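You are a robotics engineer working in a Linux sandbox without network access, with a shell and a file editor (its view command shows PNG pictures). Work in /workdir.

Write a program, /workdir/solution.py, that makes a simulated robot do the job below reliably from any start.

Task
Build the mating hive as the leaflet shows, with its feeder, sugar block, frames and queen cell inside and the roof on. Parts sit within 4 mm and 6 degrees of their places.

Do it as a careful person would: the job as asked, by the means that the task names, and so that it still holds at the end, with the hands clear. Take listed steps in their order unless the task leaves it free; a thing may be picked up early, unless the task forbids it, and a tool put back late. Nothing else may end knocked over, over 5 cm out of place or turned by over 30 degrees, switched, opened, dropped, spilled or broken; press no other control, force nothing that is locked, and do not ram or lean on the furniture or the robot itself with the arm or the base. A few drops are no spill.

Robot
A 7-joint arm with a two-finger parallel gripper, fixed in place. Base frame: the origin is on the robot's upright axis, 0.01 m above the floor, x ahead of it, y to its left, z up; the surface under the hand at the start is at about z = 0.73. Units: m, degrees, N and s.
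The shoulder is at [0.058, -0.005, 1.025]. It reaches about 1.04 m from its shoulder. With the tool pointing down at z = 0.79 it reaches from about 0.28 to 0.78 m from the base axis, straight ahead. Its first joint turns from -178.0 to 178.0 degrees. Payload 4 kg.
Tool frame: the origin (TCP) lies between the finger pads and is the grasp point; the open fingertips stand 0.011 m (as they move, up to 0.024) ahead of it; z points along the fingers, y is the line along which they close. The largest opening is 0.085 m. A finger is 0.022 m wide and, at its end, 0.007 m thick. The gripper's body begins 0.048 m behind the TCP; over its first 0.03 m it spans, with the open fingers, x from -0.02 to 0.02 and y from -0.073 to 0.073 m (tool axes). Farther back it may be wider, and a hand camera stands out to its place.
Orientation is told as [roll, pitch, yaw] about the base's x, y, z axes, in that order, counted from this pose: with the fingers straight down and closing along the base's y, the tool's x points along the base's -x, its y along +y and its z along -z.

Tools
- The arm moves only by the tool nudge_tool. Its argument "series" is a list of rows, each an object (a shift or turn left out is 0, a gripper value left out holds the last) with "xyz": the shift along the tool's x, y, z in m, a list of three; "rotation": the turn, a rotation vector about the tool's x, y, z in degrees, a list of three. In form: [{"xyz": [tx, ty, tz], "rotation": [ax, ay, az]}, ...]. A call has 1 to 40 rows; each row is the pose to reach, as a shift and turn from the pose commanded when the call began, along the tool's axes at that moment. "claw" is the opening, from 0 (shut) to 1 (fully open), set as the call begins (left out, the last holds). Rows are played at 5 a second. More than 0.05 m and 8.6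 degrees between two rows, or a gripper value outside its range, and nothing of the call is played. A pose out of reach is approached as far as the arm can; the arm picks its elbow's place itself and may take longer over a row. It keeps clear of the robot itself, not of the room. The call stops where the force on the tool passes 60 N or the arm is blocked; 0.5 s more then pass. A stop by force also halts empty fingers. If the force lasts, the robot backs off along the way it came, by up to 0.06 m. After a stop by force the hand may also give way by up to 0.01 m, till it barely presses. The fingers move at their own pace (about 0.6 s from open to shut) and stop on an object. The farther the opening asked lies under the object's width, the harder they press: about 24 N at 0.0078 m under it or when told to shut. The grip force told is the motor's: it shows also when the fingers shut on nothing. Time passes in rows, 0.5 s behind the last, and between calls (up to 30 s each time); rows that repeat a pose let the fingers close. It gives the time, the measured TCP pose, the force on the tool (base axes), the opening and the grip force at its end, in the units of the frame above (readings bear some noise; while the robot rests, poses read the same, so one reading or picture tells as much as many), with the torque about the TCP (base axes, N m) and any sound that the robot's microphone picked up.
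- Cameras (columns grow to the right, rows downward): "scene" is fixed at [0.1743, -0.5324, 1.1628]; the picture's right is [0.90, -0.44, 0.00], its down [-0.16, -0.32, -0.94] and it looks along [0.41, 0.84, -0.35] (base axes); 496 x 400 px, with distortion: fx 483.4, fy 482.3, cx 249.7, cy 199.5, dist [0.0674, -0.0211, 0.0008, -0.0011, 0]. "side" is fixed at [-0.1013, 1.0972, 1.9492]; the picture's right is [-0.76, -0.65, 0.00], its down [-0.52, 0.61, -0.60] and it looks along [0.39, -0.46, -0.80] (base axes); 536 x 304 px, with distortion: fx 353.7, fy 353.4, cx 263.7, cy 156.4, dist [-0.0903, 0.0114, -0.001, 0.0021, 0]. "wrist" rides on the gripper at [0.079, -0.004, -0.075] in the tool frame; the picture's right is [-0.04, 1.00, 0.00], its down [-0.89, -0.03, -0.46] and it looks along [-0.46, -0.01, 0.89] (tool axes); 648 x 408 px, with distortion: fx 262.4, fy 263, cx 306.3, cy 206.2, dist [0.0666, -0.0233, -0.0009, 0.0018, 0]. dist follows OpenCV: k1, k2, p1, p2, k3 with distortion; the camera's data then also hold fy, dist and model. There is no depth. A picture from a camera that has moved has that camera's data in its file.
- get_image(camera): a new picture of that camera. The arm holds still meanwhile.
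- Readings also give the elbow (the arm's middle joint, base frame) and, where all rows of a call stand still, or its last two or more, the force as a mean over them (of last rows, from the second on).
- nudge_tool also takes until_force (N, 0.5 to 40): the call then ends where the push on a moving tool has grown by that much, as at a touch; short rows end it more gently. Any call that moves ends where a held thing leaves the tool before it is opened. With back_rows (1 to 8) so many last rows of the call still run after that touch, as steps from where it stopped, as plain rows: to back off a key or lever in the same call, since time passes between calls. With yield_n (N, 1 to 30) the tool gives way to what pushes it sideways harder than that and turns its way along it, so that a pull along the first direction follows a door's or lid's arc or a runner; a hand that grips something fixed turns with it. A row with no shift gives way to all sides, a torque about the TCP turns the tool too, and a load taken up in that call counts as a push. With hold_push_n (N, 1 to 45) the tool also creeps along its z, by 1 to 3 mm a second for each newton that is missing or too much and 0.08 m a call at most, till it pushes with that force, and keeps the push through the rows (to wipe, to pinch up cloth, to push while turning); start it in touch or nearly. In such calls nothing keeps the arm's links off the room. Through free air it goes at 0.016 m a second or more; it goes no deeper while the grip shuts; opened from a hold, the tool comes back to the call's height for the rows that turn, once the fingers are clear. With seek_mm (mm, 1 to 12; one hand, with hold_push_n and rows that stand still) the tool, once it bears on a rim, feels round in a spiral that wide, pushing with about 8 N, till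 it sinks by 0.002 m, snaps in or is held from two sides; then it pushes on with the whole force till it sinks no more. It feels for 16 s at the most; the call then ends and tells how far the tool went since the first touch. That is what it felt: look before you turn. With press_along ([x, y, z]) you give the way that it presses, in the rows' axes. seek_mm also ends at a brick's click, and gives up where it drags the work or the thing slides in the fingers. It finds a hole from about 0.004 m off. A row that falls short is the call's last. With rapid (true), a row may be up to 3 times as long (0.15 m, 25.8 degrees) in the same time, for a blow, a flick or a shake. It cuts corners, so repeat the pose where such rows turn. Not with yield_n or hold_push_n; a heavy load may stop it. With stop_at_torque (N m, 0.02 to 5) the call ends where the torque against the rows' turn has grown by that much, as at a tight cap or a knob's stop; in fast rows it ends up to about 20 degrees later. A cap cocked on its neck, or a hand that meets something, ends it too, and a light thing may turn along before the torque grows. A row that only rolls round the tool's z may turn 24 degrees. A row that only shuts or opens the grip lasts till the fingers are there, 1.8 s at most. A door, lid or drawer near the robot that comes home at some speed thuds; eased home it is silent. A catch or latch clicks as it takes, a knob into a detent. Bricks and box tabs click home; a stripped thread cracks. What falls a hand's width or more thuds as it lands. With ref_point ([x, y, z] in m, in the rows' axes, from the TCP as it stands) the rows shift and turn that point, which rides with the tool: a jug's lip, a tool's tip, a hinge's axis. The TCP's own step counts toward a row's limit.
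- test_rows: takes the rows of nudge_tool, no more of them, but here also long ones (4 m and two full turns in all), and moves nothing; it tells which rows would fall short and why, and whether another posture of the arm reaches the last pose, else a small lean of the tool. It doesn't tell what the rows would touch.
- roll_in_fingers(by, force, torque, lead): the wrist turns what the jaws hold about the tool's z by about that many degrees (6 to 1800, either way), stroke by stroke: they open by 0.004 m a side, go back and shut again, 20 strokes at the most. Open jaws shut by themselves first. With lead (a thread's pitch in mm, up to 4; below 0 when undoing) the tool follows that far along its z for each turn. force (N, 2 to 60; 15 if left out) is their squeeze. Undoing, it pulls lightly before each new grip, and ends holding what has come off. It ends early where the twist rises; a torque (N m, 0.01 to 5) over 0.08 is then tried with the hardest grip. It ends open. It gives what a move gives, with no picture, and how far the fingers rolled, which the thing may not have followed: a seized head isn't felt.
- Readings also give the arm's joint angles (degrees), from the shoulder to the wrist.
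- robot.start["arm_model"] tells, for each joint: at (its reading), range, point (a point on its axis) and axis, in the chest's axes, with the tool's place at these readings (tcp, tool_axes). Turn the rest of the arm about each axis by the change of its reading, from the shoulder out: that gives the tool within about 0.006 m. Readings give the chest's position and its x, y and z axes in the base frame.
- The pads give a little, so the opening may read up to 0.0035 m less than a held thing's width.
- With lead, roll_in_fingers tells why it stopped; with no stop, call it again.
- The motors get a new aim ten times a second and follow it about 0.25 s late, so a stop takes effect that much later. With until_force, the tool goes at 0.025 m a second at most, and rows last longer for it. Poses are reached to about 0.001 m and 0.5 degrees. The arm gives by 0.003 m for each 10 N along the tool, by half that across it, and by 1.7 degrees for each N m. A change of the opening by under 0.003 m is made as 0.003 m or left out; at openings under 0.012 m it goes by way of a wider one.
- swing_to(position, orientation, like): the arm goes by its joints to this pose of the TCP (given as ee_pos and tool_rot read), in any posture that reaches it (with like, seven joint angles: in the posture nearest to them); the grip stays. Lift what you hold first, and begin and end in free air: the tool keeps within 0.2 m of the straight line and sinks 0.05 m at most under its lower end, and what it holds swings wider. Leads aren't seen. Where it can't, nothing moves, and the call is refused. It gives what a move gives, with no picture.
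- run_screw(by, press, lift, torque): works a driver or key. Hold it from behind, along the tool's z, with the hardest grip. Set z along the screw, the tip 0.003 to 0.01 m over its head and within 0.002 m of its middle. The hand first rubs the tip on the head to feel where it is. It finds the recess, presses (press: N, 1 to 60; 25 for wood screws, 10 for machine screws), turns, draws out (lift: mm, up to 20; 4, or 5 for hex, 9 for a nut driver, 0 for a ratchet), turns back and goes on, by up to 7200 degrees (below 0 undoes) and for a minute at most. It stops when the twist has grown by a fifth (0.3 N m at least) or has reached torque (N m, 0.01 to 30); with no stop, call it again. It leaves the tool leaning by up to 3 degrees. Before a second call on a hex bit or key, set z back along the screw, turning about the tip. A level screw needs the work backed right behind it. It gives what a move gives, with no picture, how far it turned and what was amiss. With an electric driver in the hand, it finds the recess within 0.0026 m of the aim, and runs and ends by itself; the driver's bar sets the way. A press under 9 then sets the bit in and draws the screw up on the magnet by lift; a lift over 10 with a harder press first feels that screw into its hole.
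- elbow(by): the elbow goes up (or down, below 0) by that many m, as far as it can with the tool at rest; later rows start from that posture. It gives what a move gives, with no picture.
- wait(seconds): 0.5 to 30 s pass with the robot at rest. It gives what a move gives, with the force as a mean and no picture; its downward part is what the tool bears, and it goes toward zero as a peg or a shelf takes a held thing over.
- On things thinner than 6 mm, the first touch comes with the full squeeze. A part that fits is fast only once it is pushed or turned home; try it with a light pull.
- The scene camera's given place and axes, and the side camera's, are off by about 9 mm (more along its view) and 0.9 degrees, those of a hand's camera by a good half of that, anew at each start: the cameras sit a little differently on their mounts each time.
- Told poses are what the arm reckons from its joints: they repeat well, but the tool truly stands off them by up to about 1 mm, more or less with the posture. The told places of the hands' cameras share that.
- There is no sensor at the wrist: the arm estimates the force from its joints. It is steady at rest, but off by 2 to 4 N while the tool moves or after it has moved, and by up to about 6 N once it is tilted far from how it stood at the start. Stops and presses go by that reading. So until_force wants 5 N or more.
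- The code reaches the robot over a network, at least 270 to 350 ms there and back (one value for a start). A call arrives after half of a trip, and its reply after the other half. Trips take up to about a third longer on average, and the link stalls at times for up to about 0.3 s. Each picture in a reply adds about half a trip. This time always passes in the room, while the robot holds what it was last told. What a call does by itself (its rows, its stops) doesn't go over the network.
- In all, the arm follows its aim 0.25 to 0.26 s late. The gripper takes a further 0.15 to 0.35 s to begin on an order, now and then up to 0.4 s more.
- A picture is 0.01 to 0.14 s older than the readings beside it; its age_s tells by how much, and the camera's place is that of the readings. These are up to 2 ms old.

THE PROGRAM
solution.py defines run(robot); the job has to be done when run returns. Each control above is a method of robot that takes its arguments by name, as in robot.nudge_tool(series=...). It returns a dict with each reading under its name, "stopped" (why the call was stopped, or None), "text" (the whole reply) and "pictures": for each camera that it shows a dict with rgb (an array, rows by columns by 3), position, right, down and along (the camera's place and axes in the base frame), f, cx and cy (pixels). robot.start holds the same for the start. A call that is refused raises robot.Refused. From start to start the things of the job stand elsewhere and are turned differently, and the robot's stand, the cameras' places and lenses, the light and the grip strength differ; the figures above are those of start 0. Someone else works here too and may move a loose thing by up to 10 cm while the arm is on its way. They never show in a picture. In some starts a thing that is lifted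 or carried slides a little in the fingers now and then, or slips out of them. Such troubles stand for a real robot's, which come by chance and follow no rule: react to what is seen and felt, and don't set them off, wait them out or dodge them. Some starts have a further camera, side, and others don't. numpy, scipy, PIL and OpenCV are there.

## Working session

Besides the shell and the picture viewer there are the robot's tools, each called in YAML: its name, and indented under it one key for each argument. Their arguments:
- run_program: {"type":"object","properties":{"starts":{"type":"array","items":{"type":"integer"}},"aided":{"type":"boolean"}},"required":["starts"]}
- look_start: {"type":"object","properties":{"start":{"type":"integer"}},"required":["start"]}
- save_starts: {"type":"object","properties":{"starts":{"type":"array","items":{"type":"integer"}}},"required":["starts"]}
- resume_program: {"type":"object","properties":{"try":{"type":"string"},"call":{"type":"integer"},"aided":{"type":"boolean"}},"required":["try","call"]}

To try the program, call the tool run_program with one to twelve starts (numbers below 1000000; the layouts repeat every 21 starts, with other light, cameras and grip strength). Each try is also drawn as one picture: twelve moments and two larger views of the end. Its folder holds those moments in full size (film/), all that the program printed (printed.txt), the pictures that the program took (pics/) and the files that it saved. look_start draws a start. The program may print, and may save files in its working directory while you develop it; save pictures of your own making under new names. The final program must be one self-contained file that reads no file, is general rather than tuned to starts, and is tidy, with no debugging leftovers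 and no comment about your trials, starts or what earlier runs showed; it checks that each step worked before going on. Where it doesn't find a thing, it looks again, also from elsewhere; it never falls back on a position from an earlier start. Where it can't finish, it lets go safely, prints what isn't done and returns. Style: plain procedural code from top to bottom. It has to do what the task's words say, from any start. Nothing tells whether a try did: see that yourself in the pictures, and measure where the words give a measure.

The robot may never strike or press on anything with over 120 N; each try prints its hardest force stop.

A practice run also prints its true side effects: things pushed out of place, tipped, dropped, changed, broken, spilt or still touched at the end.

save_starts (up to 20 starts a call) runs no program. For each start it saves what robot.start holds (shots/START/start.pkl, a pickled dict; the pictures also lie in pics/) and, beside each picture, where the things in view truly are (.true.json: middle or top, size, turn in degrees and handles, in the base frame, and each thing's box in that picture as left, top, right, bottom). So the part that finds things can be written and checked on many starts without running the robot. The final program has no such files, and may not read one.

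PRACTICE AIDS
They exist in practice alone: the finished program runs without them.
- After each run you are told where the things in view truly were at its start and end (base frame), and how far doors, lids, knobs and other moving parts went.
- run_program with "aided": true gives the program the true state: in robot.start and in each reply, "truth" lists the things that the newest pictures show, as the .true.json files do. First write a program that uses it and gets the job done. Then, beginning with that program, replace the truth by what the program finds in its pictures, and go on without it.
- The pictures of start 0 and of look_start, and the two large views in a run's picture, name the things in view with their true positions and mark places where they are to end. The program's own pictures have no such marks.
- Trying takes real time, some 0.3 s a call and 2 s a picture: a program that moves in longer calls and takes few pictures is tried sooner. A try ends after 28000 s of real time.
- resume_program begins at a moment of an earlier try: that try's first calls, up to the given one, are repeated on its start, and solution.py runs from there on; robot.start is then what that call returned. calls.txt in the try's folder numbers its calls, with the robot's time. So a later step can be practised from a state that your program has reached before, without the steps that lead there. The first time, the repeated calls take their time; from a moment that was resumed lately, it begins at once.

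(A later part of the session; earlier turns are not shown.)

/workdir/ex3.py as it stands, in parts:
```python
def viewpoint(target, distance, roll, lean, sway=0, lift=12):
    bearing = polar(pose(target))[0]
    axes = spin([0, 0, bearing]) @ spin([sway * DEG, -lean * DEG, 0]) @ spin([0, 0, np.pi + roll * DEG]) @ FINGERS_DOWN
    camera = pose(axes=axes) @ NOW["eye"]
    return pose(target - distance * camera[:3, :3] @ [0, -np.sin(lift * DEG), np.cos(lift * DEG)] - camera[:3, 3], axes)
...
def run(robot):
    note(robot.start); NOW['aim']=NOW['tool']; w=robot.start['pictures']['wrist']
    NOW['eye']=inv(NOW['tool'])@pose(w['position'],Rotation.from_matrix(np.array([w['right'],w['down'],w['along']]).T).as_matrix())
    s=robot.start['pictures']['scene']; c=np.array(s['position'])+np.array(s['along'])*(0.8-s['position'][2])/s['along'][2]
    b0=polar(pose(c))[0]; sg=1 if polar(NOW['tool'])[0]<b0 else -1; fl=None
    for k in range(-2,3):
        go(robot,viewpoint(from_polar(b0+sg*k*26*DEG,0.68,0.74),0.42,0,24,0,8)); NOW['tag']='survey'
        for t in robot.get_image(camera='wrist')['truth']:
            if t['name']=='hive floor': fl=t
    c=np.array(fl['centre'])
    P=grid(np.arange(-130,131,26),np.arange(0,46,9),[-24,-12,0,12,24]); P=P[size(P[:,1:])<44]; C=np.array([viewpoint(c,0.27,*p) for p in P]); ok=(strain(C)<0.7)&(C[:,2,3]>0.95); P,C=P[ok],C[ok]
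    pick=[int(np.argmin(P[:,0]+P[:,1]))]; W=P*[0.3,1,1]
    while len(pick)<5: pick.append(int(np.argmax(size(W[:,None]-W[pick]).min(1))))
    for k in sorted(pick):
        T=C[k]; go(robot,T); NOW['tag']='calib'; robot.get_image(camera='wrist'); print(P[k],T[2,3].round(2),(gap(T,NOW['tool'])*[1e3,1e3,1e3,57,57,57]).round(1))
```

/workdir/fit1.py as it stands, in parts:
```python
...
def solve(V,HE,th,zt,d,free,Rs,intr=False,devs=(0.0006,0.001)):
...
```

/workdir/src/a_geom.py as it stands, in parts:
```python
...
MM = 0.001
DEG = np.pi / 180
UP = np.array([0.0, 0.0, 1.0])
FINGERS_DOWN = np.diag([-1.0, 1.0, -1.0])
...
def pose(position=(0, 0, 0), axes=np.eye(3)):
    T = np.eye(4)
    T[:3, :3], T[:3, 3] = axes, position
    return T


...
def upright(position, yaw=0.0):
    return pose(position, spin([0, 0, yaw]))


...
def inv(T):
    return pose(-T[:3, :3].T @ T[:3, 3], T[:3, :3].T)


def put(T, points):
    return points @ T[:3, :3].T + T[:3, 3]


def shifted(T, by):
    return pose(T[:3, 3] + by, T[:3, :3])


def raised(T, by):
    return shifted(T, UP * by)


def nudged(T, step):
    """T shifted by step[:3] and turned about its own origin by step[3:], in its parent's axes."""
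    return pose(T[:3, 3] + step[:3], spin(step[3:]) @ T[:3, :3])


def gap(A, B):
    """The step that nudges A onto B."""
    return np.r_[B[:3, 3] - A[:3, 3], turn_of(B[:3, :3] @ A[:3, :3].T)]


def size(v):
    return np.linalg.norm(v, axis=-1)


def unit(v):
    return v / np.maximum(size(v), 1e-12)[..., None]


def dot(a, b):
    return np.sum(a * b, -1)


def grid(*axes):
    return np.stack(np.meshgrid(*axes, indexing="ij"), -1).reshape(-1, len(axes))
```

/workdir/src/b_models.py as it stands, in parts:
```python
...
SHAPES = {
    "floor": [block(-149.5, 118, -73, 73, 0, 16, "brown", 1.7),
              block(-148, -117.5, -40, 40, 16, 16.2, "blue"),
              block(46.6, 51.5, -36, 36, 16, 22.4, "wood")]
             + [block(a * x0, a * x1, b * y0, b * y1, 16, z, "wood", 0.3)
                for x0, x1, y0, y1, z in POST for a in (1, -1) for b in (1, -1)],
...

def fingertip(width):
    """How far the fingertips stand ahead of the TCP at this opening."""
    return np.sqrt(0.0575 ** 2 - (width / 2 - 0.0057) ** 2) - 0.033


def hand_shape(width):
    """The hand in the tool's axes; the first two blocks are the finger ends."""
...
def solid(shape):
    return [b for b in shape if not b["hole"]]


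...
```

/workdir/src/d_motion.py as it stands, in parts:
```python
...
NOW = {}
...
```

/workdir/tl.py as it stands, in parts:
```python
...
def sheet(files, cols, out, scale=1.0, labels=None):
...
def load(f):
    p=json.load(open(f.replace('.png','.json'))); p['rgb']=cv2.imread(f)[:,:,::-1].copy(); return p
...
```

```bash
cd /workdir; cat > src/c_vision.py <<'E'


# ---------------------------------------------------------------- edges of the shapes

def block_edges(b):
    """Points along a block's edges, one to a row: point, direction, both faces' normals, rounding."""
    rows, axes, half, side = [], np.eye(3), b["half"], -1 if b["hole"] else 1
    for along in range(2 if b["hole"] else 3):
        i, j = [k for k in range(3) if k != along]
        rounding, cut = (b["corner"], b["rim"]) if along == 2 else (b["rim"], b["corner"])
        count = int(2 * (half[along] - cut) / (3 * MM))
        for t, p, q in grid((np.arange(count) + 0.5) / max(count, 1) * 2 - 1, [1, -1], [1, -1]):
            point = axes[along] * t * (half[along] - cut) + p * half[i] * axes[i] + q * half[j] * axes[j]
            rows.append(np.r_[point, axes[along], side * p * axes[i], q * axes[j], rounding])
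    count = int(b["corner"] * np.pi / 2 / (1.5 * MM))
    for t, q in grid((np.arange(4 * count * (count > 1)) + 0.5) / max(count, 1) * np.pi / 2, [1, -1]):
        out = np.array([np.cos(t), np.sin(t), 0])
        point = np.sign(out) * (half - b["corner"]) + out * b["corner"] + q * half[2] * UP
        rows.append(np.r_[point, np.cross(UP, out), side * out, q * UP, b["rim"]])
    rows = np.array(rows)
    rows[:, :3] += b["middle"]
    return rows[rows[:, 11] > 0] if b["hole"] else rows


def inside(shape, points):
    hit = np.zeros(len(points), bool)
    for b in solid(shape):
        out, corner = np.abs(points - b["middle"]) - b["half"], b["corner"] * (b["corner"] > 2 * MM)
        hit |= (out < 1e-9).all(1) & (size(np.maximum(out[:, :2] + corner, 0)) <= corner + 1e-9)
    return hit


@functools.cache
def outline(kind):
    """The edges of a whole shape: the outer ones, and the inner ones where one block stands on another."""
    shape = SHAPES[kind]
    parts = [block_edges(b) for b in shape]
    owner = np.repeat(np.arange(len(shape)), [len(p) for p in parts])
    point, along, a, b, rounding = np.split(np.concatenate(parts), [3, 6, 9, 12], axis=1)
    both, beside, beyond = (inside(shape, point + 0.1 * MM * way) for way in (a + b, a - b, b - a))
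    hole = np.array([s["hole"] for s in shape])[owner]
    inner = both & beyond & ~beside & ~hole
    keep = inner | hole | ~(both | beside | beyond)
    b[inner], rounding[inner] = -b[inner], 0
    colour = np.array([s["colour"] or "" for s in shape])[owner]
    edges = dict(point=point, along=along, a=a, b=b, rounding=rounding, inner=inner, colour=colour)
    return {name: values[keep] for name, values in edges.items()}


def hidden(shape, T, eye, points):
    """Which of these points a shape at pose T hides from the eye."""
    eye, points, hit = put(inv(T), eye), put(inv(T), points), np.zeros(len(points), bool)
    slope = 1 / (eye - points + 1e-12)
    for b in solid(shape):
        half = b["half"] - 0.3 * (b["rim"] + b["corner"] * (1 - UP))
        first, second = (b["middle"] - half - points) * slope, (b["middle"] + half - points) * slope
        enter, leave = np.minimum(first, second).max(1), np.maximum(first, second).min(1)
        hit |= (enter < leave) & (leave > 0) & (enter < 1)
    return hit


# ---------------------------------------------------------------- edges in a picture

WAYS = 12


def camera_pose(shot):
    axes = np.array([shot["right"], shot["down"], shot["along"]], float).T
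    return pose(shot["position"], Rotation.from_matrix(axes).as_matrix())


def picture_edges(image, valid):
    """Edge points to a fraction of a pixel, with the angle of each one's normal."""
    smooth = cv2.GaussianBlur(image, (0, 0), 0.6)
    dx, dy = (cv2.Scharr(smooth, cv2.CV_32F, k, 1 - k) / 32 for k in (1, 0))
    xx, yy, xy = dot(dx, dx), dot(dy, dy), dot(dx, dy)
    strength = np.sqrt((xx + yy + np.hypot(xx - yy, 2 * xy)) / 2)
    cosine, sine = (cv2.GaussianBlur(m, (0, 0), 1.0) for m in (xx - yy, 2 * xy))
    least = np.maximum(0.2 * cv2.dilate(strength, np.ones((5, 5))), max(2.0, 1.8 * np.percentile(strength, 35)))
    v, u = np.nonzero(valid & (strength > least))
    du = (cosine[v, u] > 0).astype(int)
    before, here, after = (strength[v + k * (1 - du), u + k * du] for k in (-1, 0, 1))
    shift = 0.5 * (before - after) / np.minimum(before - 2 * here + after, -1e-6)
    peak = (here >= before) & (here > after)
    return (np.c_[u + shift * du, v + shift * (1 - du)][peak],
            np.arctan2(sine[v, u], cosine[v, u])[peak] / 2 % np.pi)


def edge_keys(pixels, angles):
    return np.c_[pixels, 2 * np.cos(2 * angles), 2 * np.sin(2 * angles)]


def make_view(shot, width):
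    """A picture of the hand's camera without its distortion, with its edges and the distances to them."""
    rows, columns = shot["rgb"].shape[:2]
    lens = np.array([[shot["f"], 0, shot["cx"] - 0.5], [0, shot.get("fy", shot["f"]), shot["cy"] - 0.5], [0, 0, 1]])
    maps = cv2.initUndistortRectifyMap(lens, np.array(shot.get("dist", [0] * 5), float), None, lens,
                                       (columns, rows), cv2.CV_32FC1)
    image = cv2.remap(shot["rgb"].astype(np.float32), *maps, cv2.INTER_CUBIC, borderMode=cv2.BORDER_REPLICATE)
    valid = cv2.erode(cv2.remap(np.ones((rows, columns), np.uint8), *maps, cv2.INTER_NEAREST),
                      np.ones((7, 7)), borderValue=0) > 0
    pixels, angles = picture_edges(image, valid)
    distance = np.empty((WAYS, rows, columns), np.uint8)
    for k in range(WAYS):
        u, v = np.rint(pixels[np.cos(2 * (angles - np.pi * k / WAYS)) > np.cos(1.8 * np.pi / WAYS)]).astype(int).T
        free = np.ones((rows, columns), np.uint8)
        free[v, u] = 0
        distance[k] = np.minimum(8 * cv2.distanceTransform(free, cv2.DIST_L2, 5), 255)
    return dict(told=camera_pose(shot), width=width, lens=lens, valid=valid, pixels=pixels, angles=angles,
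                tree=cKDTree(edge_keys(pixels, angles)), distance=distance, colours=colour_maps(image))


def eye_of(view):
    return view["told"] @ NOW["eye fix"]


def tool_of(view):
    return view["told"] @ inv(NOW["mount"])


def project(view, points):
    seen = put(inv(eye_of(view)), points) @ view["lens"].T
    return seen[:, :2] / np.maximum(seen[:, 2:], 1e-6)


def look_up(image, pixels):
    """The values of an image at these pixels, 0 outside it."""
    u, v = np.rint(np.clip(pixels, -1, 1e4)).astype(int).T
    rows, columns = image.shape
    return image[v % rows, u % columns] * ((u >= 0) & (u < columns) & (v >= 0) & (v < rows))


def colour_maps(image):
    return image


# ---------------------------------------------------------------- fitting a shape to pictures

def sight(view, kind, T, others):
    """The edge points of a thing at pose T that this view should show, and how they move with the pose."""
    edges, eye = outline(kind), eye_of(view)
    a, b, along = (edges[name] @ T[:3, :3].T for name in ("a", "b", "along"))
    core = put(T, edges["point"]) - edges["rounding"] * (a + b)
    toward = unit(eye[:3, 3] - core)
    facing = np.c_[dot(a, toward), dot(b, toward)]
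    border = facing.prod(1) < 0
    out = unit(np.cross(along, toward))
    out = np.where(border[:, None], out * np.sign(dot(out, a + b))[:, None], unit(a + b))
    points = core + edges["rounding"] * out
    pixels = project(view, points)
    shown = np.where(edges["inner"], facing.min(1), facing.max(1)) > 0
    shown &= (border | (edges["rounding"][:, 0] < 1.8 * MM)) & (size(np.cross(along, toward)) > 0.15)
    index = np.flatnonzero(shown & look_up(view["valid"], pixels) & (dot(toward, eye[:3, 2]) < -0.2))
    blockers = [(hand_shape(view["width"])[:-1], tool_of(view)), (SHAPES[kind], T)]
    for shape, place in blockers + [(SHAPES[o["kind"]], o["pose"]) for o in others]:
        index = index[~hidden(shape, place, eye[:3, 3], points[index] + 0.3 * MM * out[index])]
    points, pixels = points[index], pixels[index]
    rates = np.stack([project(view, points + 1e-5 * e) - pixels for e in np.eye(3)], -1) / 1e-5
    tangent = dot(rates, along[index, None])
    normal = unit(tangent) @ [[0, 1], [-1, 0]]
    weight = np.where(border, 1.0, np.where(edges["inner"], 0.3, 0.5))[index] * np.minimum(size(tangent) / 1500, 1)
    on_top = [(face[index, 2] > 0.9) & ~edges["inner"][index] & (edges["colour"][index] != "") for face in (a, b)]
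    within = points - (edges["rounding"][index] + 2.2 * MM) * np.where(on_top[0][:, None], b[index], a[index])
    top = on_top[0] | on_top[1]
    return dict(view=view, points=points, pixels=pixels, normal=normal, weight=weight,
                angle=np.arctan2(normal[:, 1], normal[:, 0]) % np.pi,
                rates=np.concatenate([rates, np.cross((points - T[:3, 3])[:, None], rates)], -1),
                paint=(project(view, within[top]), edges["colour"][index][top]))


def best_step(sights, spans):
    """Of all steps within ± the rows of `spans`, the one that brings most edge points onto edges."""
    counts = [21 if span.any() else 1 for span in spans]
    steps = grid(*[np.linspace(-1, 1, n) for n in counts]).astype(np.float32)
    score = -0.02 * size(steps) * sum(s["weight"].sum() for s in sights)
    for s in sights:
        every = 1 + len(s["weight"]) * len(sights) // 400
        moves = (s["rates"][::every] @ spans.T).astype(np.float32)
        blur = 8 * np.maximum(0.8, np.abs(dot(moves.swapaxes(1, 2), s["normal"][::every, None])).max(1) / 16)
        maps = s["view"]["distance"]
        u, v = (np.clip(steps @ moves[:, k].T + np.float32(s["pixels"][::every, k] + 0.5), 0,
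                        maps.shape[2 - k] - 1).astype(np.int32) for k in (0, 1))
        far = maps[np.rint(s["angle"][::every] / np.pi * WAYS).astype(int) % WAYS, v, u] / np.float32(blur)
        score = score + every * (1 / (1 + far * far)) @ s["weight"][::every]
    return steps[np.argmax(score)] @ spans


def misses(s, pixels):
    """How far across each expected edge the nearest like edge lies in the picture (px)."""
    view = s["view"]
    far, nearest = view["tree"].query(edge_keys(pixels, s["angle"]), distance_upper_bound=3.5)
    nearest = np.minimum(nearest, len(view["pixels"]) - 1)
    alike = np.isfinite(far) & (np.cos(2 * (view["angles"][nearest] - s["angle"])) > np.cos(36 * DEG))
    return np.where(alike, dot(view["pixels"][nearest] - pixels, s["normal"]), 9.0)


def crowded(s):
    """Edge points with a parallel edge so close by that the picture runs the two together."""
    i, j = cKDTree(s["pixels"]).query_pairs(6, output_type="ndarray").T
    apart = np.abs(dot(s["pixels"][i] - s["pixels"][j], s["normal"][i]))
    close = (np.abs(dot(s["normal"][i], s["normal"][j])) > 0.997) & (apart > 0.4) & (apart < 2.6)
    return np.isin(np.arange(len(s["pixels"])), np.r_[i[close], j[close]])


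def fit(views, kind, T, others, spans, doubt):
    """The pose near T at which a thing agrees best with the views.

    `spans` holds the three steps within which it is sought, `doubt` the covariance of T's error."""
    first, trust = T, np.linalg.inv(doubt)
    for scale in (1.0, 0.3):
        T = nudged(T, best_step([sight(view, kind, T, others) for view in views], spans * scale))
    for limits in ((1.6, 1.2, 1.2), (1.0, 0.7, 0.7, 0.7)):
        sights, seen_at = [sight(view, kind, T, others) for view in views], T
        weights = [s["weight"] * np.where(crowded(s), 0.1, 1) for s in sights]
        for limit in limits:
            knowledge, pull, agreed = trust.copy(), trust @ gap(T, first), 0.0
            for s, weight in zip(sights, weights):
                miss = misses(s, project(s["view"], put(T @ inv(seen_at), s["points"])))
                rates = dot(s["rates"].swapaxes(1, 2), s["normal"][:, None])
                weight = 2 * weight / (1 + (miss / limit) ** 2) ** 2 * (miss < 9)
                knowledge += rates.T @ (rates * weight[:, None])
                pull += rates.T @ (weight * miss)
                agreed += s["weight"] @ (np.abs(miss) < 1.0)
            T = nudged(T, np.linalg.solve(knowledge, pull))
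    expected = sum(s["weight"].sum() for s in sights)
    return dict(pose=T, doubt=np.linalg.inv(knowledge), support=agreed / (expected + 1), expected=expected,
                sights=sights)
E
cat > vt.py <<'E'
import os; os.environ['OMP_NUM_THREADS']='1'; os.environ['OPENBLAS_NUM_THREADS']='1'
import glob, pickle, sys, time, tl
for _f in sorted(glob.glob('/workdir/src/*.py')): exec(compile(open(_f).read(),_f,'exec'))
np.set_printoptions(precision=2,suppress=True,linewidth=170)
KIND={'hive floor':'floor','notched hive wall':'side wall','entrance wall':'entrance wall','end wall':'end wall','comb frame':'frame','queen excluder':'excluder','hive feeder':'feeder','sugar block':'sugar block','inner cover':'cover','queen cell':'queen cell','feed hole bung':'bung','hive roof':'roof','plug block':'plug block','hive parts stand':'stand','leaflet':'leaflet'}
def loadrun(d,build=True):
    L=pickle.load(open(d+'/log.pkl','rb')); files=sorted(glob.glob(d+'/pics/*_wrist.png')); st=L[0][2]; V=[]
    tool=pose(st['ee_pos'],Rotation.from_euler('xyz',st['tool_rot'],degrees=True).as_matrix()@FINGERS_DOWN)
    NOW['mount']=inv(tool)@camera_pose(st['pictures']['wrist']); NOW['eye fix']=np.eye(4)
    G=[l for l in L if l[0]=='get_image' and 'wrist' in l[2]['pictures']]; files=files[len(files)-len(G):]
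    for f,(n,kw,r,x) in zip(files,G):
        shot=dict(r['pictures']['wrist'],file=f,tag=x['tag'],truth=r.get('truth'),width=x['width']); V.append(getview(shot) if build else shot)
    return L,V
def getview(shot):
    shot=dict(shot,rgb=cv2.imread(shot['file'])[:,:,::-1].copy()); v=make_view(shot,shot['width']); v.update(shot=shot,tag=shot['tag'],truth=shot['truth']); return v
def truethings(lists):
    T={}
    for l in lists:
        for t in l or []:
            if t['name'] in KIND:
                k=KIND[t['name']]; P=upright(np.r_[t['centre'][:2],t['foot_top_z'][0]],t['yaw']*DEG)
                if k=='floor': P=P@pose([0.016,0,0])
                T[k,round(t['centre'][0],2),round(t['centre'][1],2)]=dict(kind=k,pose=P,t=t)
    return list(T.values())
def undist(v):
    s=v['shot']; return cv2.undistort(s['rgb'],v['lens'],np.array(s['dist'],float))[:,:,::-1]
def draw(v,things,z=2,edges=False):
    I=cv2.resize(np.clip(undist(v)*1.15,0,255).astype(np.uint8),None,fx=z,fy=z,interpolation=cv2.INTER_CUBIC)
    if edges:
        for p in v['pixels']: I[int((p[1]+.5)*z),int((p[0]+.5)*z)]=(0,255,255)
    for t in things:
        s=sight(v,t['kind'],t['pose'],[o for o in things if o is not t]); m=misses(s,s['pixels'])
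        for p,e in zip(s['pixels'],m): cv2.circle(I,tuple(((p+0.5)*z*8-4).astype(int)),5,(0,255,0) if abs(e)<1 else (255,0,255),-1,cv2.LINE_AA,3)
    return I
K6=np.array([1e3,1e3,1e3,57.3,57.3,57.3])
E
python - <<'E'
exec(open('vt.py').read())
t0=time.time(); L,V=loadrun('runs/009_start5'); print(time.time()-t0,[len(v['pixels']) for v in V])
th=truethings([v['truth'] for v in V]); print([t['t'] for t in th if t['kind']=='leaflet'])
tl.sheet([draw(V[k],[],1.2,e) for k,e in ((0,0),(1,0),(2,0),(2,1),(3,0),(6,1))],2,'v/a.png')
E
```

```text
0.7322807312011719 [23320, 23980, 25464, 24941, 25250, 22072, 25278, 25526, 22444, 28144]
[]
```

View /workdir/v/a.png

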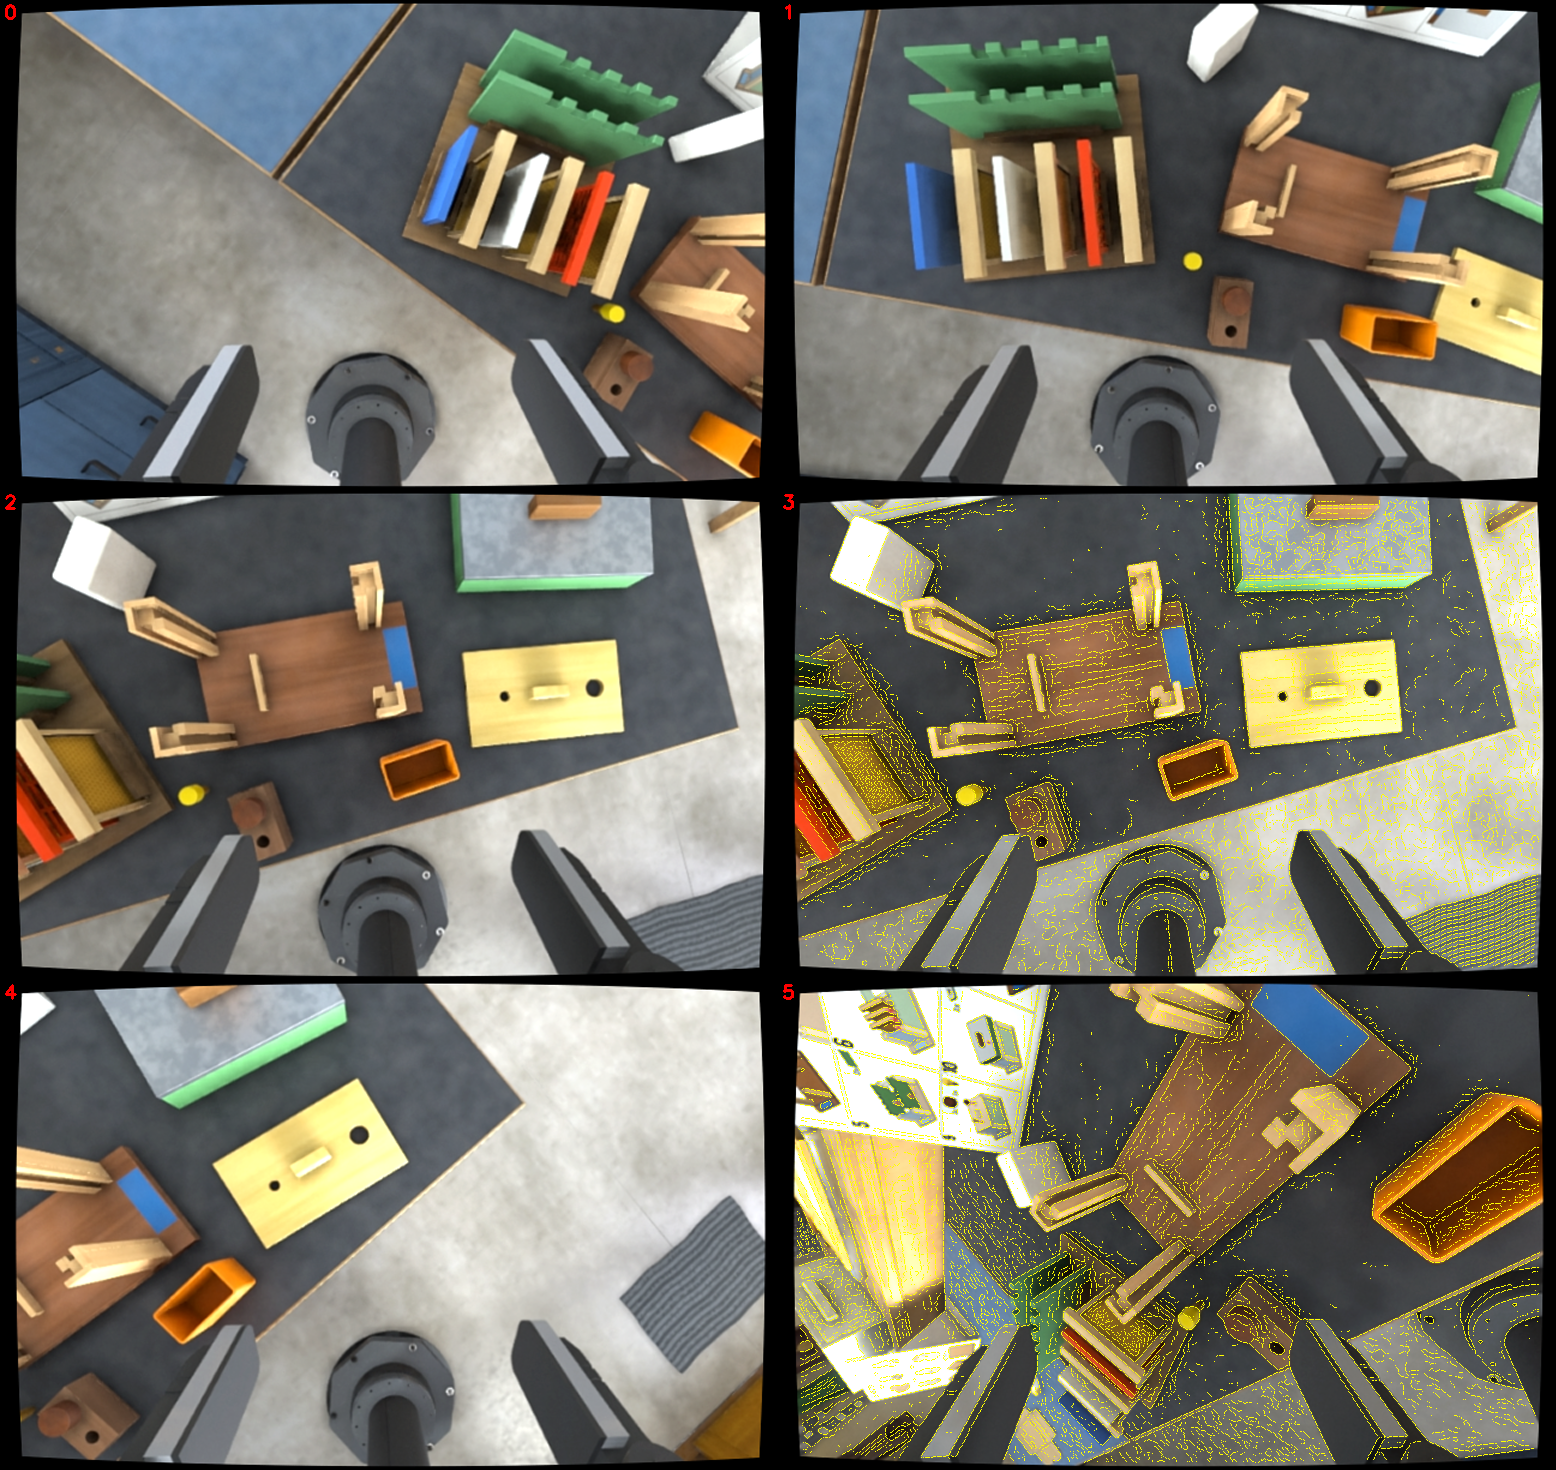

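```bash
cd /workdir; python - <<'E'
s=open('src/c_vision.py').read()
s=s.replace("""    least = np.maximum(0.2 * cv2.dilate(strength, np.ones((5, 5))), max(2.0, 1.8 * np.percentile(strength, 35)))
""","""    least = np.maximum(0.2 * cv2.dilate(strength, np.ones((5, 5))),
                       np.maximum(2.5 + 0.02 * smooth.mean(2), 2.5 * np.percentile(strength, 30)))
""")
s+='''

def spread(shift, height, tilt, turn):
    return np.diag(np.square([shift, shift, height, tilt * DEG, tilt * DEG, turn * DEG]))


def level_spans(kind, within):
    """Steps of a thing over the table that move none of its points much farther than `within`."""
    radius = size(outline(kind)["point"][:, :2]).max()
    return np.diag([within, within, 0, 0, 0, min(within / radius, 12 * DEG) * (kind not in ROUND)])[[0, 1, 5]]


def hand_eye(views, places):
    """The true mount of the camera, from one thing's poses in several views; also its pose and the worst miss."""
    fix, T = NOW["eye fix"], places[0]
    seen = [inv(eye_of(view)) @ place for view, place in zip(views, places)]
    scale = np.array([0.5 * MM] * 3 + [0.1 * DEG] * 3)

    def errors(x):
        moved = nudged(fix, x[:6])
        return np.concatenate([gap(nudged(T, x[6:]), view["told"] @ moved @ C) / scale
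                               for view, C in zip(views, seen)] + [gap(np.eye(4), moved) / scale / 8])

    for _ in range(3):
        left = errors(np.zeros(12))
        step = np.linalg.lstsq(np.array([left - errors(1e-5 * e) for e in np.eye(12)]).T / 1e-5, left, rcond=None)[0]
        fix, T = nudged(fix, step[:6]), nudged(T, step[6:])
    return fix, T, np.abs(errors(np.zeros(12))[:-6]).max()
'''
open('src/c_vision.py','w').write(s)
s=open('src/b_models.py').read()
s=s.replace('''

def fingertip''','''ROUND = ("bung", "queen cell")


def fingertip''',1)
open('src/b_models.py','w').write(s)
E
cat > t1.py <<'E'
exec(open('vt.py').read())
OUT={}
for st in (0,1,3,4,5,6,7,9,11,13):
    L,V=loadrun(f'runs/009_start{st}'); th=truethings([v['truth'] for v in V]); fl=[t for t in th if t['kind']=='floor'][0]
    C=[v for v in V if v['tag']=='calib']; P=[]; S=[]; t0=time.time()
    for v in C:
        r=max((fit([v],'floor',raised(fl['pose'],dz),[],level_spans('floor',0.012),spread(0.01,0.006,1,2)) for dz in (-0.005,0.005)),key=lambda r:r['support']); P.append(r['pose']); S.append(r['support'])
    fix,T,worst=hand_eye(C,P); NOW['eye fix']=fix
    print(st,'f',round(V[0]['lens'][0,0]),len(V[2]['pixels']),np.array(S),'fix',gap(np.eye(4),fix)*K6,'floor err',gap(fl['pose'],T)*K6,'worst %.1f'%worst,'%.1fs'%(time.time()-t0))
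    OUT[st]=(fix,T)
pickle.dump(OUT,open('cal.pkl','wb'))
E
python t1.py
```

```text
0 f 262 18054 [0.91 0.87 0.88 0.92 0.85] fix [-4.11  1.17 -0.05 -0.14 -0.82  0.69] floor err [-0.51  0.04  0.25  0.09 -0.01  0.03] worst 0.9 1.2s
1 f 253 17078 [0.87 0.88 0.86 0.85 0.89] fix [-3.91  3.73  0.45  0.46 -0.33  0.2 ] floor err [-1.34  0.84  1.57 -0.1   0.19 -0.11] worst 1.6 1.3s
3 f 255 17756 [0.86 0.81 0.82 0.85 0.87] fix [ 3.04  1.26  5.32  0.42  0.1  -0.12] floor err [-0.32  0.57  1.08  0.13  0.08 -0.01] worst 1.9 1.2s
4 f 212 15002 [0.92 0.78 0.83 0.83 0.83] fix [-3.01 -0.1  -4.57  0.89 -0.43 -0.31] floor err [-0.62 -0.63  0.63 -0.01  0.1   0.22] worst 0.8 1.2s
5 f 252 15538 [0.64 0.93 0.49 0.45 0.84] fix [-7.66 -4.77 14.89 -0.06  0.24 -0.78] floor err [-0.32 -2.22 -8.1  -0.21  0.15  0.23] worst 21.6 1.2s
6 f 214 17692 [0.92 0.82 0.87 0.79 0.89] fix [ 1.61  0.41  9.62 -0.05 -0.25  0.36] floor err [-0.66 -0.38  0.45 -0.06  0.12 -0.19] worst 0.8 1.2s
7 f 266 20683 [0.88 0.84 0.88 0.83 0.87] fix [-2.36 -0.36  6.66  0.19 -0.46  0.31] floor err [-0.3   0.16  0.57  0.07  0.06 -0.21] worst 0.8 1.2s
9 f 230 18305 [0.87 0.84 0.92 0.62 0.61] fix [  2.25  -0.26 -12.63  -0.31  -0.22   0.36] floor err [-1.23  1.04  0.38  0.25  0.26  0.52] worst 9.4 1.2s
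11 f 222 15664 [0.91 0.88 0.86 0.92 0.86] fix [ 2.17  3.06  1.89 -0.75  0.09  0.58] floor err [ 0.6  -0.47  0.41 -0.05 -0.1  -0.19] worst 0.7 1.3s
13 f 197 17457 [0.92 0.85 0.91 0.87 0.9 ] fix [-4.4  -7.41 -5.55  0.33 -0.19  0.14] floor err [-0.35 -0.97  1.07 -0.07  0.02 -0.12] worst 0.6 1.2s
```

```bash
cd /workdir; cat > t1.py <<'E'
exec(open('vt.py').read())
OUT={}; COL={}
for st in (0,1,3,4,5,6,7,9,11,13):
    L,V=loadrun(f'runs/009_start{st}'); th=truethings([v['truth'] for v in V]); fl=[t for t in th if t['kind']=='floor'][0]
    C=[v for v in V if v['tag']=='calib']; T=fl['pose']
    for rnd in range(2):
        P=[]; S=[]
        for v in C:
            r=max((fit([v],'floor',shifted(T,dz*eye_of(v)[:3,2]),[],level_spans('floor',0.012),spread(0.01,0.006,1,2)) for dz in ((-0.016,-0.008,0,0.008,0.016) if rnd==0 else (0,))),key=lambda r:r['support']); P.append(r['pose']); S.append(r['support'])
        fix,T,worst=hand_eye(C,P); NOW['eye fix']=fix
    print(st,np.array(S),'fix',gap(np.eye(4),fix)*K6,'floor err',gap(fl['pose'],T)*K6,'worst %.1f'%worst)
    dz=T[2,3]-fl['pose'][2,3]; row=[]
    for t in th:
        if t['kind']=='leaflet': print(t['t'])
    th=[t for t in th if t['kind']!='leaflet']
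    for t in th:
        r=fit(V[:5],t['kind'],raised(t['pose'],dz),[o for o in th if o is not t],level_spans(t['kind'],0.004),spread(0.01,0.0007,0.1,3)); row.append('%s %.2f/%d %.1f'%(t['kind'][:5],r['support'],r['expected'],size(gap(t['pose'],r['pose'])[:2])*1e3)); t['pose']=r['pose']
        for v in V:
            px,nm=sight(v,t['kind'],t['pose'],[o for o in th if o is not t])['paint']
            c=np.stack([look_up(v['colours'][...,k],px) for k in range(3)],1)
            for n in set(nm):
                if (nm==n).sum()>10: COL.setdefault((t['kind'],n),[]).append(np.median(c[nm==n],0))
    print('   ',' | '.join(row))
    OUT[st]=(fix,T,th)
pickle.dump(OUT,open('cal.pkl','wb'))
for k,c in COL.items():
    c=np.clip(np.array(c,np.float32),0,255); h=cv2.cvtColor(c[None]/255,cv2.COLOR_RGB2HSV)[0]; h[:,0]=(h[:,0]+60)%360-60
    print(k,len(c),'H',np.percentile(h[:,0],[2,50,98]).round(),'S',np.percentile(h[:,1],[2,50,98]),'V',np.percentile(h[:,2],[2,50,98]))
E
python t1.py
```

```text
0 [0.91 0.87 0.89 0.92 0.85] fix [-4.08  1.18 -0.05 -0.14 -0.83  0.69] floor err [-0.51  0.03  0.25  0.09 -0.01  0.02] worst 0.9
{'name': 'leaflet', 'centre': [0.808, 0.5, 0.863], 'size': [0.42, 0.193, 0.265], 'yaw': -89.0, 'tilt': 0, 'foot_top_z': [0.73, 0.995]}
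    floor 0.85/1181 0.6 | side  0.90/294 0.7 | side  0.87/246 0.7 | entra 0.92/91 1.0 | end w 0.85/90 0.1 | frame 0.78/159 0.8 | frame 0.93/163 1.0 | frame 0.85/190 0.7 | exclu 0.90/160 0.9 | feede 0.97/217 0.9 | sugar 0.98/152 0.7 | cover 0.74/258 0.8 | queen 0.65/68 0.6 | bung 0.81/58 0.7 | roof 0.90/275 1.0 | stand 0.74/730 1.1 | plug  0.90/109 1.1
1 [0.88 0.87 0.86 0.86 0.89] fix [-3.85  3.74  0.46  0.46 -0.34  0.2 ] floor err [-1.34  0.84  1.56 -0.1   0.18 -0.12] worst 1.6
{'name': 'leaflet', 'centre': [0.955, -0.008, 0.865], 'size': [0.42, 0.193, 0.265], 'yaw': -92.0, 'tilt': 0, 'foot_top_z': [0.732, 0.997]}
    floor 0.78/978 1.5 | side  0.88/203 2.1 | side  0.90/193 2.1 | entra 0.87/96 0.7 | end w 0.93/84 1.3 | frame 0.89/153 1.3 | frame 0.64/200 0.8 | frame 0.80/156 0.9 | exclu 0.77/138 2.1 | feede 0.92/93 2.1 | sugar 0.99/77 2.0 | cover 0.87/269 1.4 | queen 0.00/0 0.0 | bung 0.76/30 1.0 | roof 0.85/399 1.7 | stand 0.78/727 1.4 | plug  0.76/57 1.6
3 [0.86 0.83 0.82 0.85 0.87] fix [ 3.04  1.17  5.41  0.4   0.09 -0.09] floor err [-0.34  0.55  0.99  0.13  0.08 -0.05] worst 1.7
{'name': 'leaflet', 'centre': [0.889, 0.17, 0.866], 'size': [0.42, 0.193, 0.265], 'yaw': -83.0, 'tilt': 0, 'foot_top_z': [0.733, 0.998]}
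    floor 0.60/1281 0.7 | side  0.59/218 1.1 | side  0.59/215 1.2 | entra 0.84/87 0.8 | end w 0.64/98 0.3 | frame 0.53/171 1.2 | frame 0.82/206 1.5 | frame 0.67/198 0.2 | exclu 0.86/168 0.1 | feede 0.84/133 1.9 | sugar 0.93/62 1.2 | cover 0.75/419 1.4 | queen 0.69/70 1.9 | bung 0.68/53 0.7 | roof 0.74/463 1.5 | stand 0.59/605 1.2 | plug  0.90/83 1.2
4 [0.92 0.84 0.83 0.83 0.86] fix [-3.   -0.05 -4.57  0.9  -0.43 -0.34] floor err [-0.62 -0.6   0.68  0.01  0.11  0.23] worst 0.6
{'name': 'leaflet', 'centre': [0.889, 0.162, 0.879], 'size': [0.42, 0.193, 0.265], 'yaw': -83.0, 'tilt': 0, 'foot_top_z': [0.746, 1.012]}
    floor 0.85/857 1.0 | side  0.81/234 0.7 | side  0.77/235 0.8 | entra 0.86/51 0.4 | end w 0.88/43 1.3 | frame 0.60/101 0.5 | frame 0.79/90 0.7 | frame 0.89/168 1.1 | exclu 0.83/112 0.9 | feede 0.90/111 1.1 | sugar 0.98/136 0.6 | cover 0.93/231 0.5 | queen 0.68/42 0.2 | bung 0.88/16 0.8 | roof 0.87/367 2.1 | stand 0.72/643 1.0 | plug  0.87/28 1.0
5 [0.89 0.93 0.88 0.87 0.87] fix [-8.29 -1.85 14.19  0.03 -0.1  -0.22] floor err [-1.42 -1.66  0.21  0.12  0.16 -0.35] worst 1.6
    floor 0.57/1352 2.4 | side  0.63/201 2.8 | side  0.61/188 3.6 | entra 0.89/98 1.6 | end w 0.80/97 1.4 | frame 0.73/177 1.8 | frame 0.68/188 2.5 | frame 0.82/255 1.2 | exclu 0.79/183 1.0 | feede 0.67/281 0.4 | sugar 0.86/126 4.5 | cover 0.68/530 3.0 | queen 0.54/108 1.6 | bung 0.52/148 1.2 | roof 0.73/196 2.6 | stand 0.66/609 1.9 | plug  0.67/157 0.4
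6 [0.92 0.82 0.87 0.79 0.89] fix [ 1.6   0.39  9.62 -0.06 -0.25  0.36] floor err [-0.66 -0.39  0.45 -0.06  0.13 -0.18] worst 0.8
{'name': 'leaflet', 'centre': [0.572, 0.708, 0.875], 'size': [0.42, 0.193, 0.265], 'yaw': -37.0, 'tilt': 0, 'foot_top_z': [0.743, 1.008]}
    floor 0.79/832 0.9 | side  0.75/287 1.1 | side  0.87/289 1.6 | entra 0.85/92 0.6 | end w 0.85/76 1.1 | frame 0.73/160 1.0 | frame 0.88/119 1.1 | frame 0.79/104 0.9 | exclu 0.87/102 1.3 | feede 0.84/253 0.9 | sugar 0.95/56 0.5 | cover 0.92/284 1.4 | queen 0.69/127 0.9 | bung 0.70/71 0.5 | roof 0.95/382 1.4 | plug  0.82/98 0.9 | stand 0.64/669 1.1
7 [0.88 0.84 0.88 0.83 0.87] fix [-2.34 -0.36  6.67  0.19 -0.46  0.31] floor err [-0.31  0.16  0.58  0.07  0.06 -0.21] worst 0.8
{'name': 'leaflet', 'centre': [0.92, -0.196, 0.865], 'size': [0.42, 0.193, 0.265], 'yaw': -107.0, 'tilt': 0, 'foot_top_z': [0.732, 0.998]}
    floor 0.79/1421 0.8 | side  0.84/223 1.3 | side  0.85/204 1.0 | entra 0.89/143 1.6 | end w 0.87/150 1.0 | frame 0.71/264 1.1 | frame 0.87/239 0.6 | frame 0.80/275 1.2 | exclu 0.86/213 0.9 | feede 0.88/89 0.9 | sugar 0.98/85 0.2 | cover 0.87/314 0.9 | queen 0.67/70 0.9 | bung 0.83/85 0.9 | roof 0.81/405 1.0 | stand 0.68/761 0.6 | plug  0.87/116 0.0
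9 [0.88 0.84 0.92 0.86 0.89] fix [  2.46   0.65 -13.72  -0.11  -0.21   0.56] floor err [-1.09  0.19 -0.31  0.01  0.29  0.31] worst 1.5
{'name': 'leaflet', 'centre': [0.958, 0.116, 0.879], 'size': [0.42, 0.193, 0.265], 'yaw': -80.0, 'tilt': 0, 'foot_top_z': [0.747, 1.012]}
    floor 0.79/1271 1.6 | side  0.88/261 1.3 | side  0.84/227 1.1 | entra 0.85/83 1.5 | end w 0.78/85 0.8 | frame 0.70/164 1.3 | frame 0.91/119 1.7 | frame 0.81/112 1.0 | exclu 0.91/99 2.1 | feede 0.90/221 1.8 | sugar 0.97/46 1.5 | cover 0.82/428 1.9 | queen 0.65/28 1.9 | bung 0.64/44 1.9 | roof 0.94/428 1.6 | stand 0.69/612 1.6 | plug  0.80/82 1.6
11 [0.91 0.88 0.86 0.92 0.86] fix [ 2.16  3.04  1.88 -0.76  0.08  0.58] floor err [ 0.6  -0.47  0.42 -0.05 -0.1  -0.2 ] worst 0.7
{'name': 'leaflet', 'centre': [1.038, 0.092, 0.868], 'size': [0.42, 0.193, 0.265], 'yaw': -82.0, 'tilt': 0, 'foot_top_z': [0.735, 1.0]}
    floor 0.86/1229 1.1 | side  0.84/249 1.6 | side  0.78/221 1.1 | entra 0.91/84 1.2 | end w 0.85/118 0.9 | frame 0.67/203 1.1 | frame 0.91/192 1.3 | frame 0.87/175 0.9 | exclu 0.92/167 1.2 | feede 0.89/269 0.7 | sugar 0.98/55 1.0 | cover 0.87/384 1.3 | queen 0.73/58 1.1 | bung 0.32/34 4.2 | roof 0.98/372 0.6 | plug  0.92/49 1.2 | stand 0.73/536 1.2
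13 [0.92 0.85 0.91 0.87 0.9 ] fix [-4.37 -7.41 -5.54  0.33 -0.2   0.14] floor err [-0.35 -0.97  1.06 -0.07  0.02 -0.13] worst 0.6
{'name': 'leaflet', 'centre': [0.957, 0.181, 0.866], 'size': [0.42, 0.193, 0.265], 'yaw': -74.0, 'tilt': 0, 'foot_top_z': [0.733, 0.999]}
    floor 0.80/1038 1.6 | side  0.82/242 0.3 | side  0.83/221 0.1 | entra 0.93/101 1.6 | end w 0.91/112 0.9 | frame 0.58/184 1.0 | frame 0.81/166 1.3 | frame 0.85/205 1.0 | exclu 0.94/151 1.1 | feede 0.78/244 0.7 | sugar 0.97/68 1.6 | cover 0.89/379 0.6 | queen 0.69/35 1.8 | bung 0.70/34 0.9 | roof 0.93/378 1.4 | stand 0.68/570 1.4 | plug  0.86/59 1.6
('floor', np.str_('brown')) 97 H [19. 32. 39.] S [0.38 0.59 0.7 ] V [0.28 0.44 0.65]
('floor', np.str_('wood')) 93 H [25. 40. 49.] S [0.31 0.5  0.58] V [0.51 0.77 1.  ]
('floor', np.str_('blue')) 83 H [209. 222. 228.] S [0.35 0.55 0.66] V [0.29 0.51 0.81]
('side wall', np.str_('green')) 96 H [114. 121. 137.] S [0.24 0.34 0.39] V [0.34 0.54 0.69]
('entrance wall', np.str_('blue')) 39 H [206. 217. 236.] S [0.27 0.62 0.75] V [0.42 0.69 0.89]
('end wall', np.str_('white')) 38 H [-11.  60. 270.] S [0.01 0.08 0.17] V [0.58 0.89 1.  ]
('frame', np.str_('wood')) 151 H [20. 37. 55.] S [0.11 0.42 0.58] V [0.46 0.78 1.  ]
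('excluder', np.str_('red')) 55 H [-3.  6. 12.] S [0.65 0.76 0.87] V [0.43 0.75 0.91]
('feeder', np.str_('orange')) 71 H [18. 27. 36.] S [0.55 0.8  0.95] V [0.5  0.72 0.93]
('sugar block', np.str_('white')) 51 H [-26.  51. 220.] S [0.   0.07 0.14] V [0.62 0.96 1.  ]
('cover', np.str_('wood')) 64 H [29. 36. 50.] S [0.25 0.41 0.51] V [0.65 0.86 1.  ]
('queen cell', np.str_('yellow')) 48 H [40. 53. 59.] S [0.43 0.71 0.9 ] V [0.64 0.93 1.  ]
('bung', np.str_('brick')) 53 H [ 6. 23. 33.] S [0.32 0.54 0.67] V [0.27 0.41 0.61]
('roof', np.str_('wood')) 45 H [21. 29. 43.] S [0.31 0.5  0.61] V [0.38 0.52 0.69]
('roof', np.str_('grey')) 61 H [-55. 104. 265.] S [0.04 0.07 0.17] V [0.37 0.5  0.68]
('stand', np.str_('brown')) 79 H [21. 34. 45.] S [0.36 0.55 0.64] V [0.11 0.26 0.45]
('plug block', np.str_('wood')) 59 H [19. 27. 38.] S [0.36 0.45 0.56] V [0.28 0.41 0.63]
```

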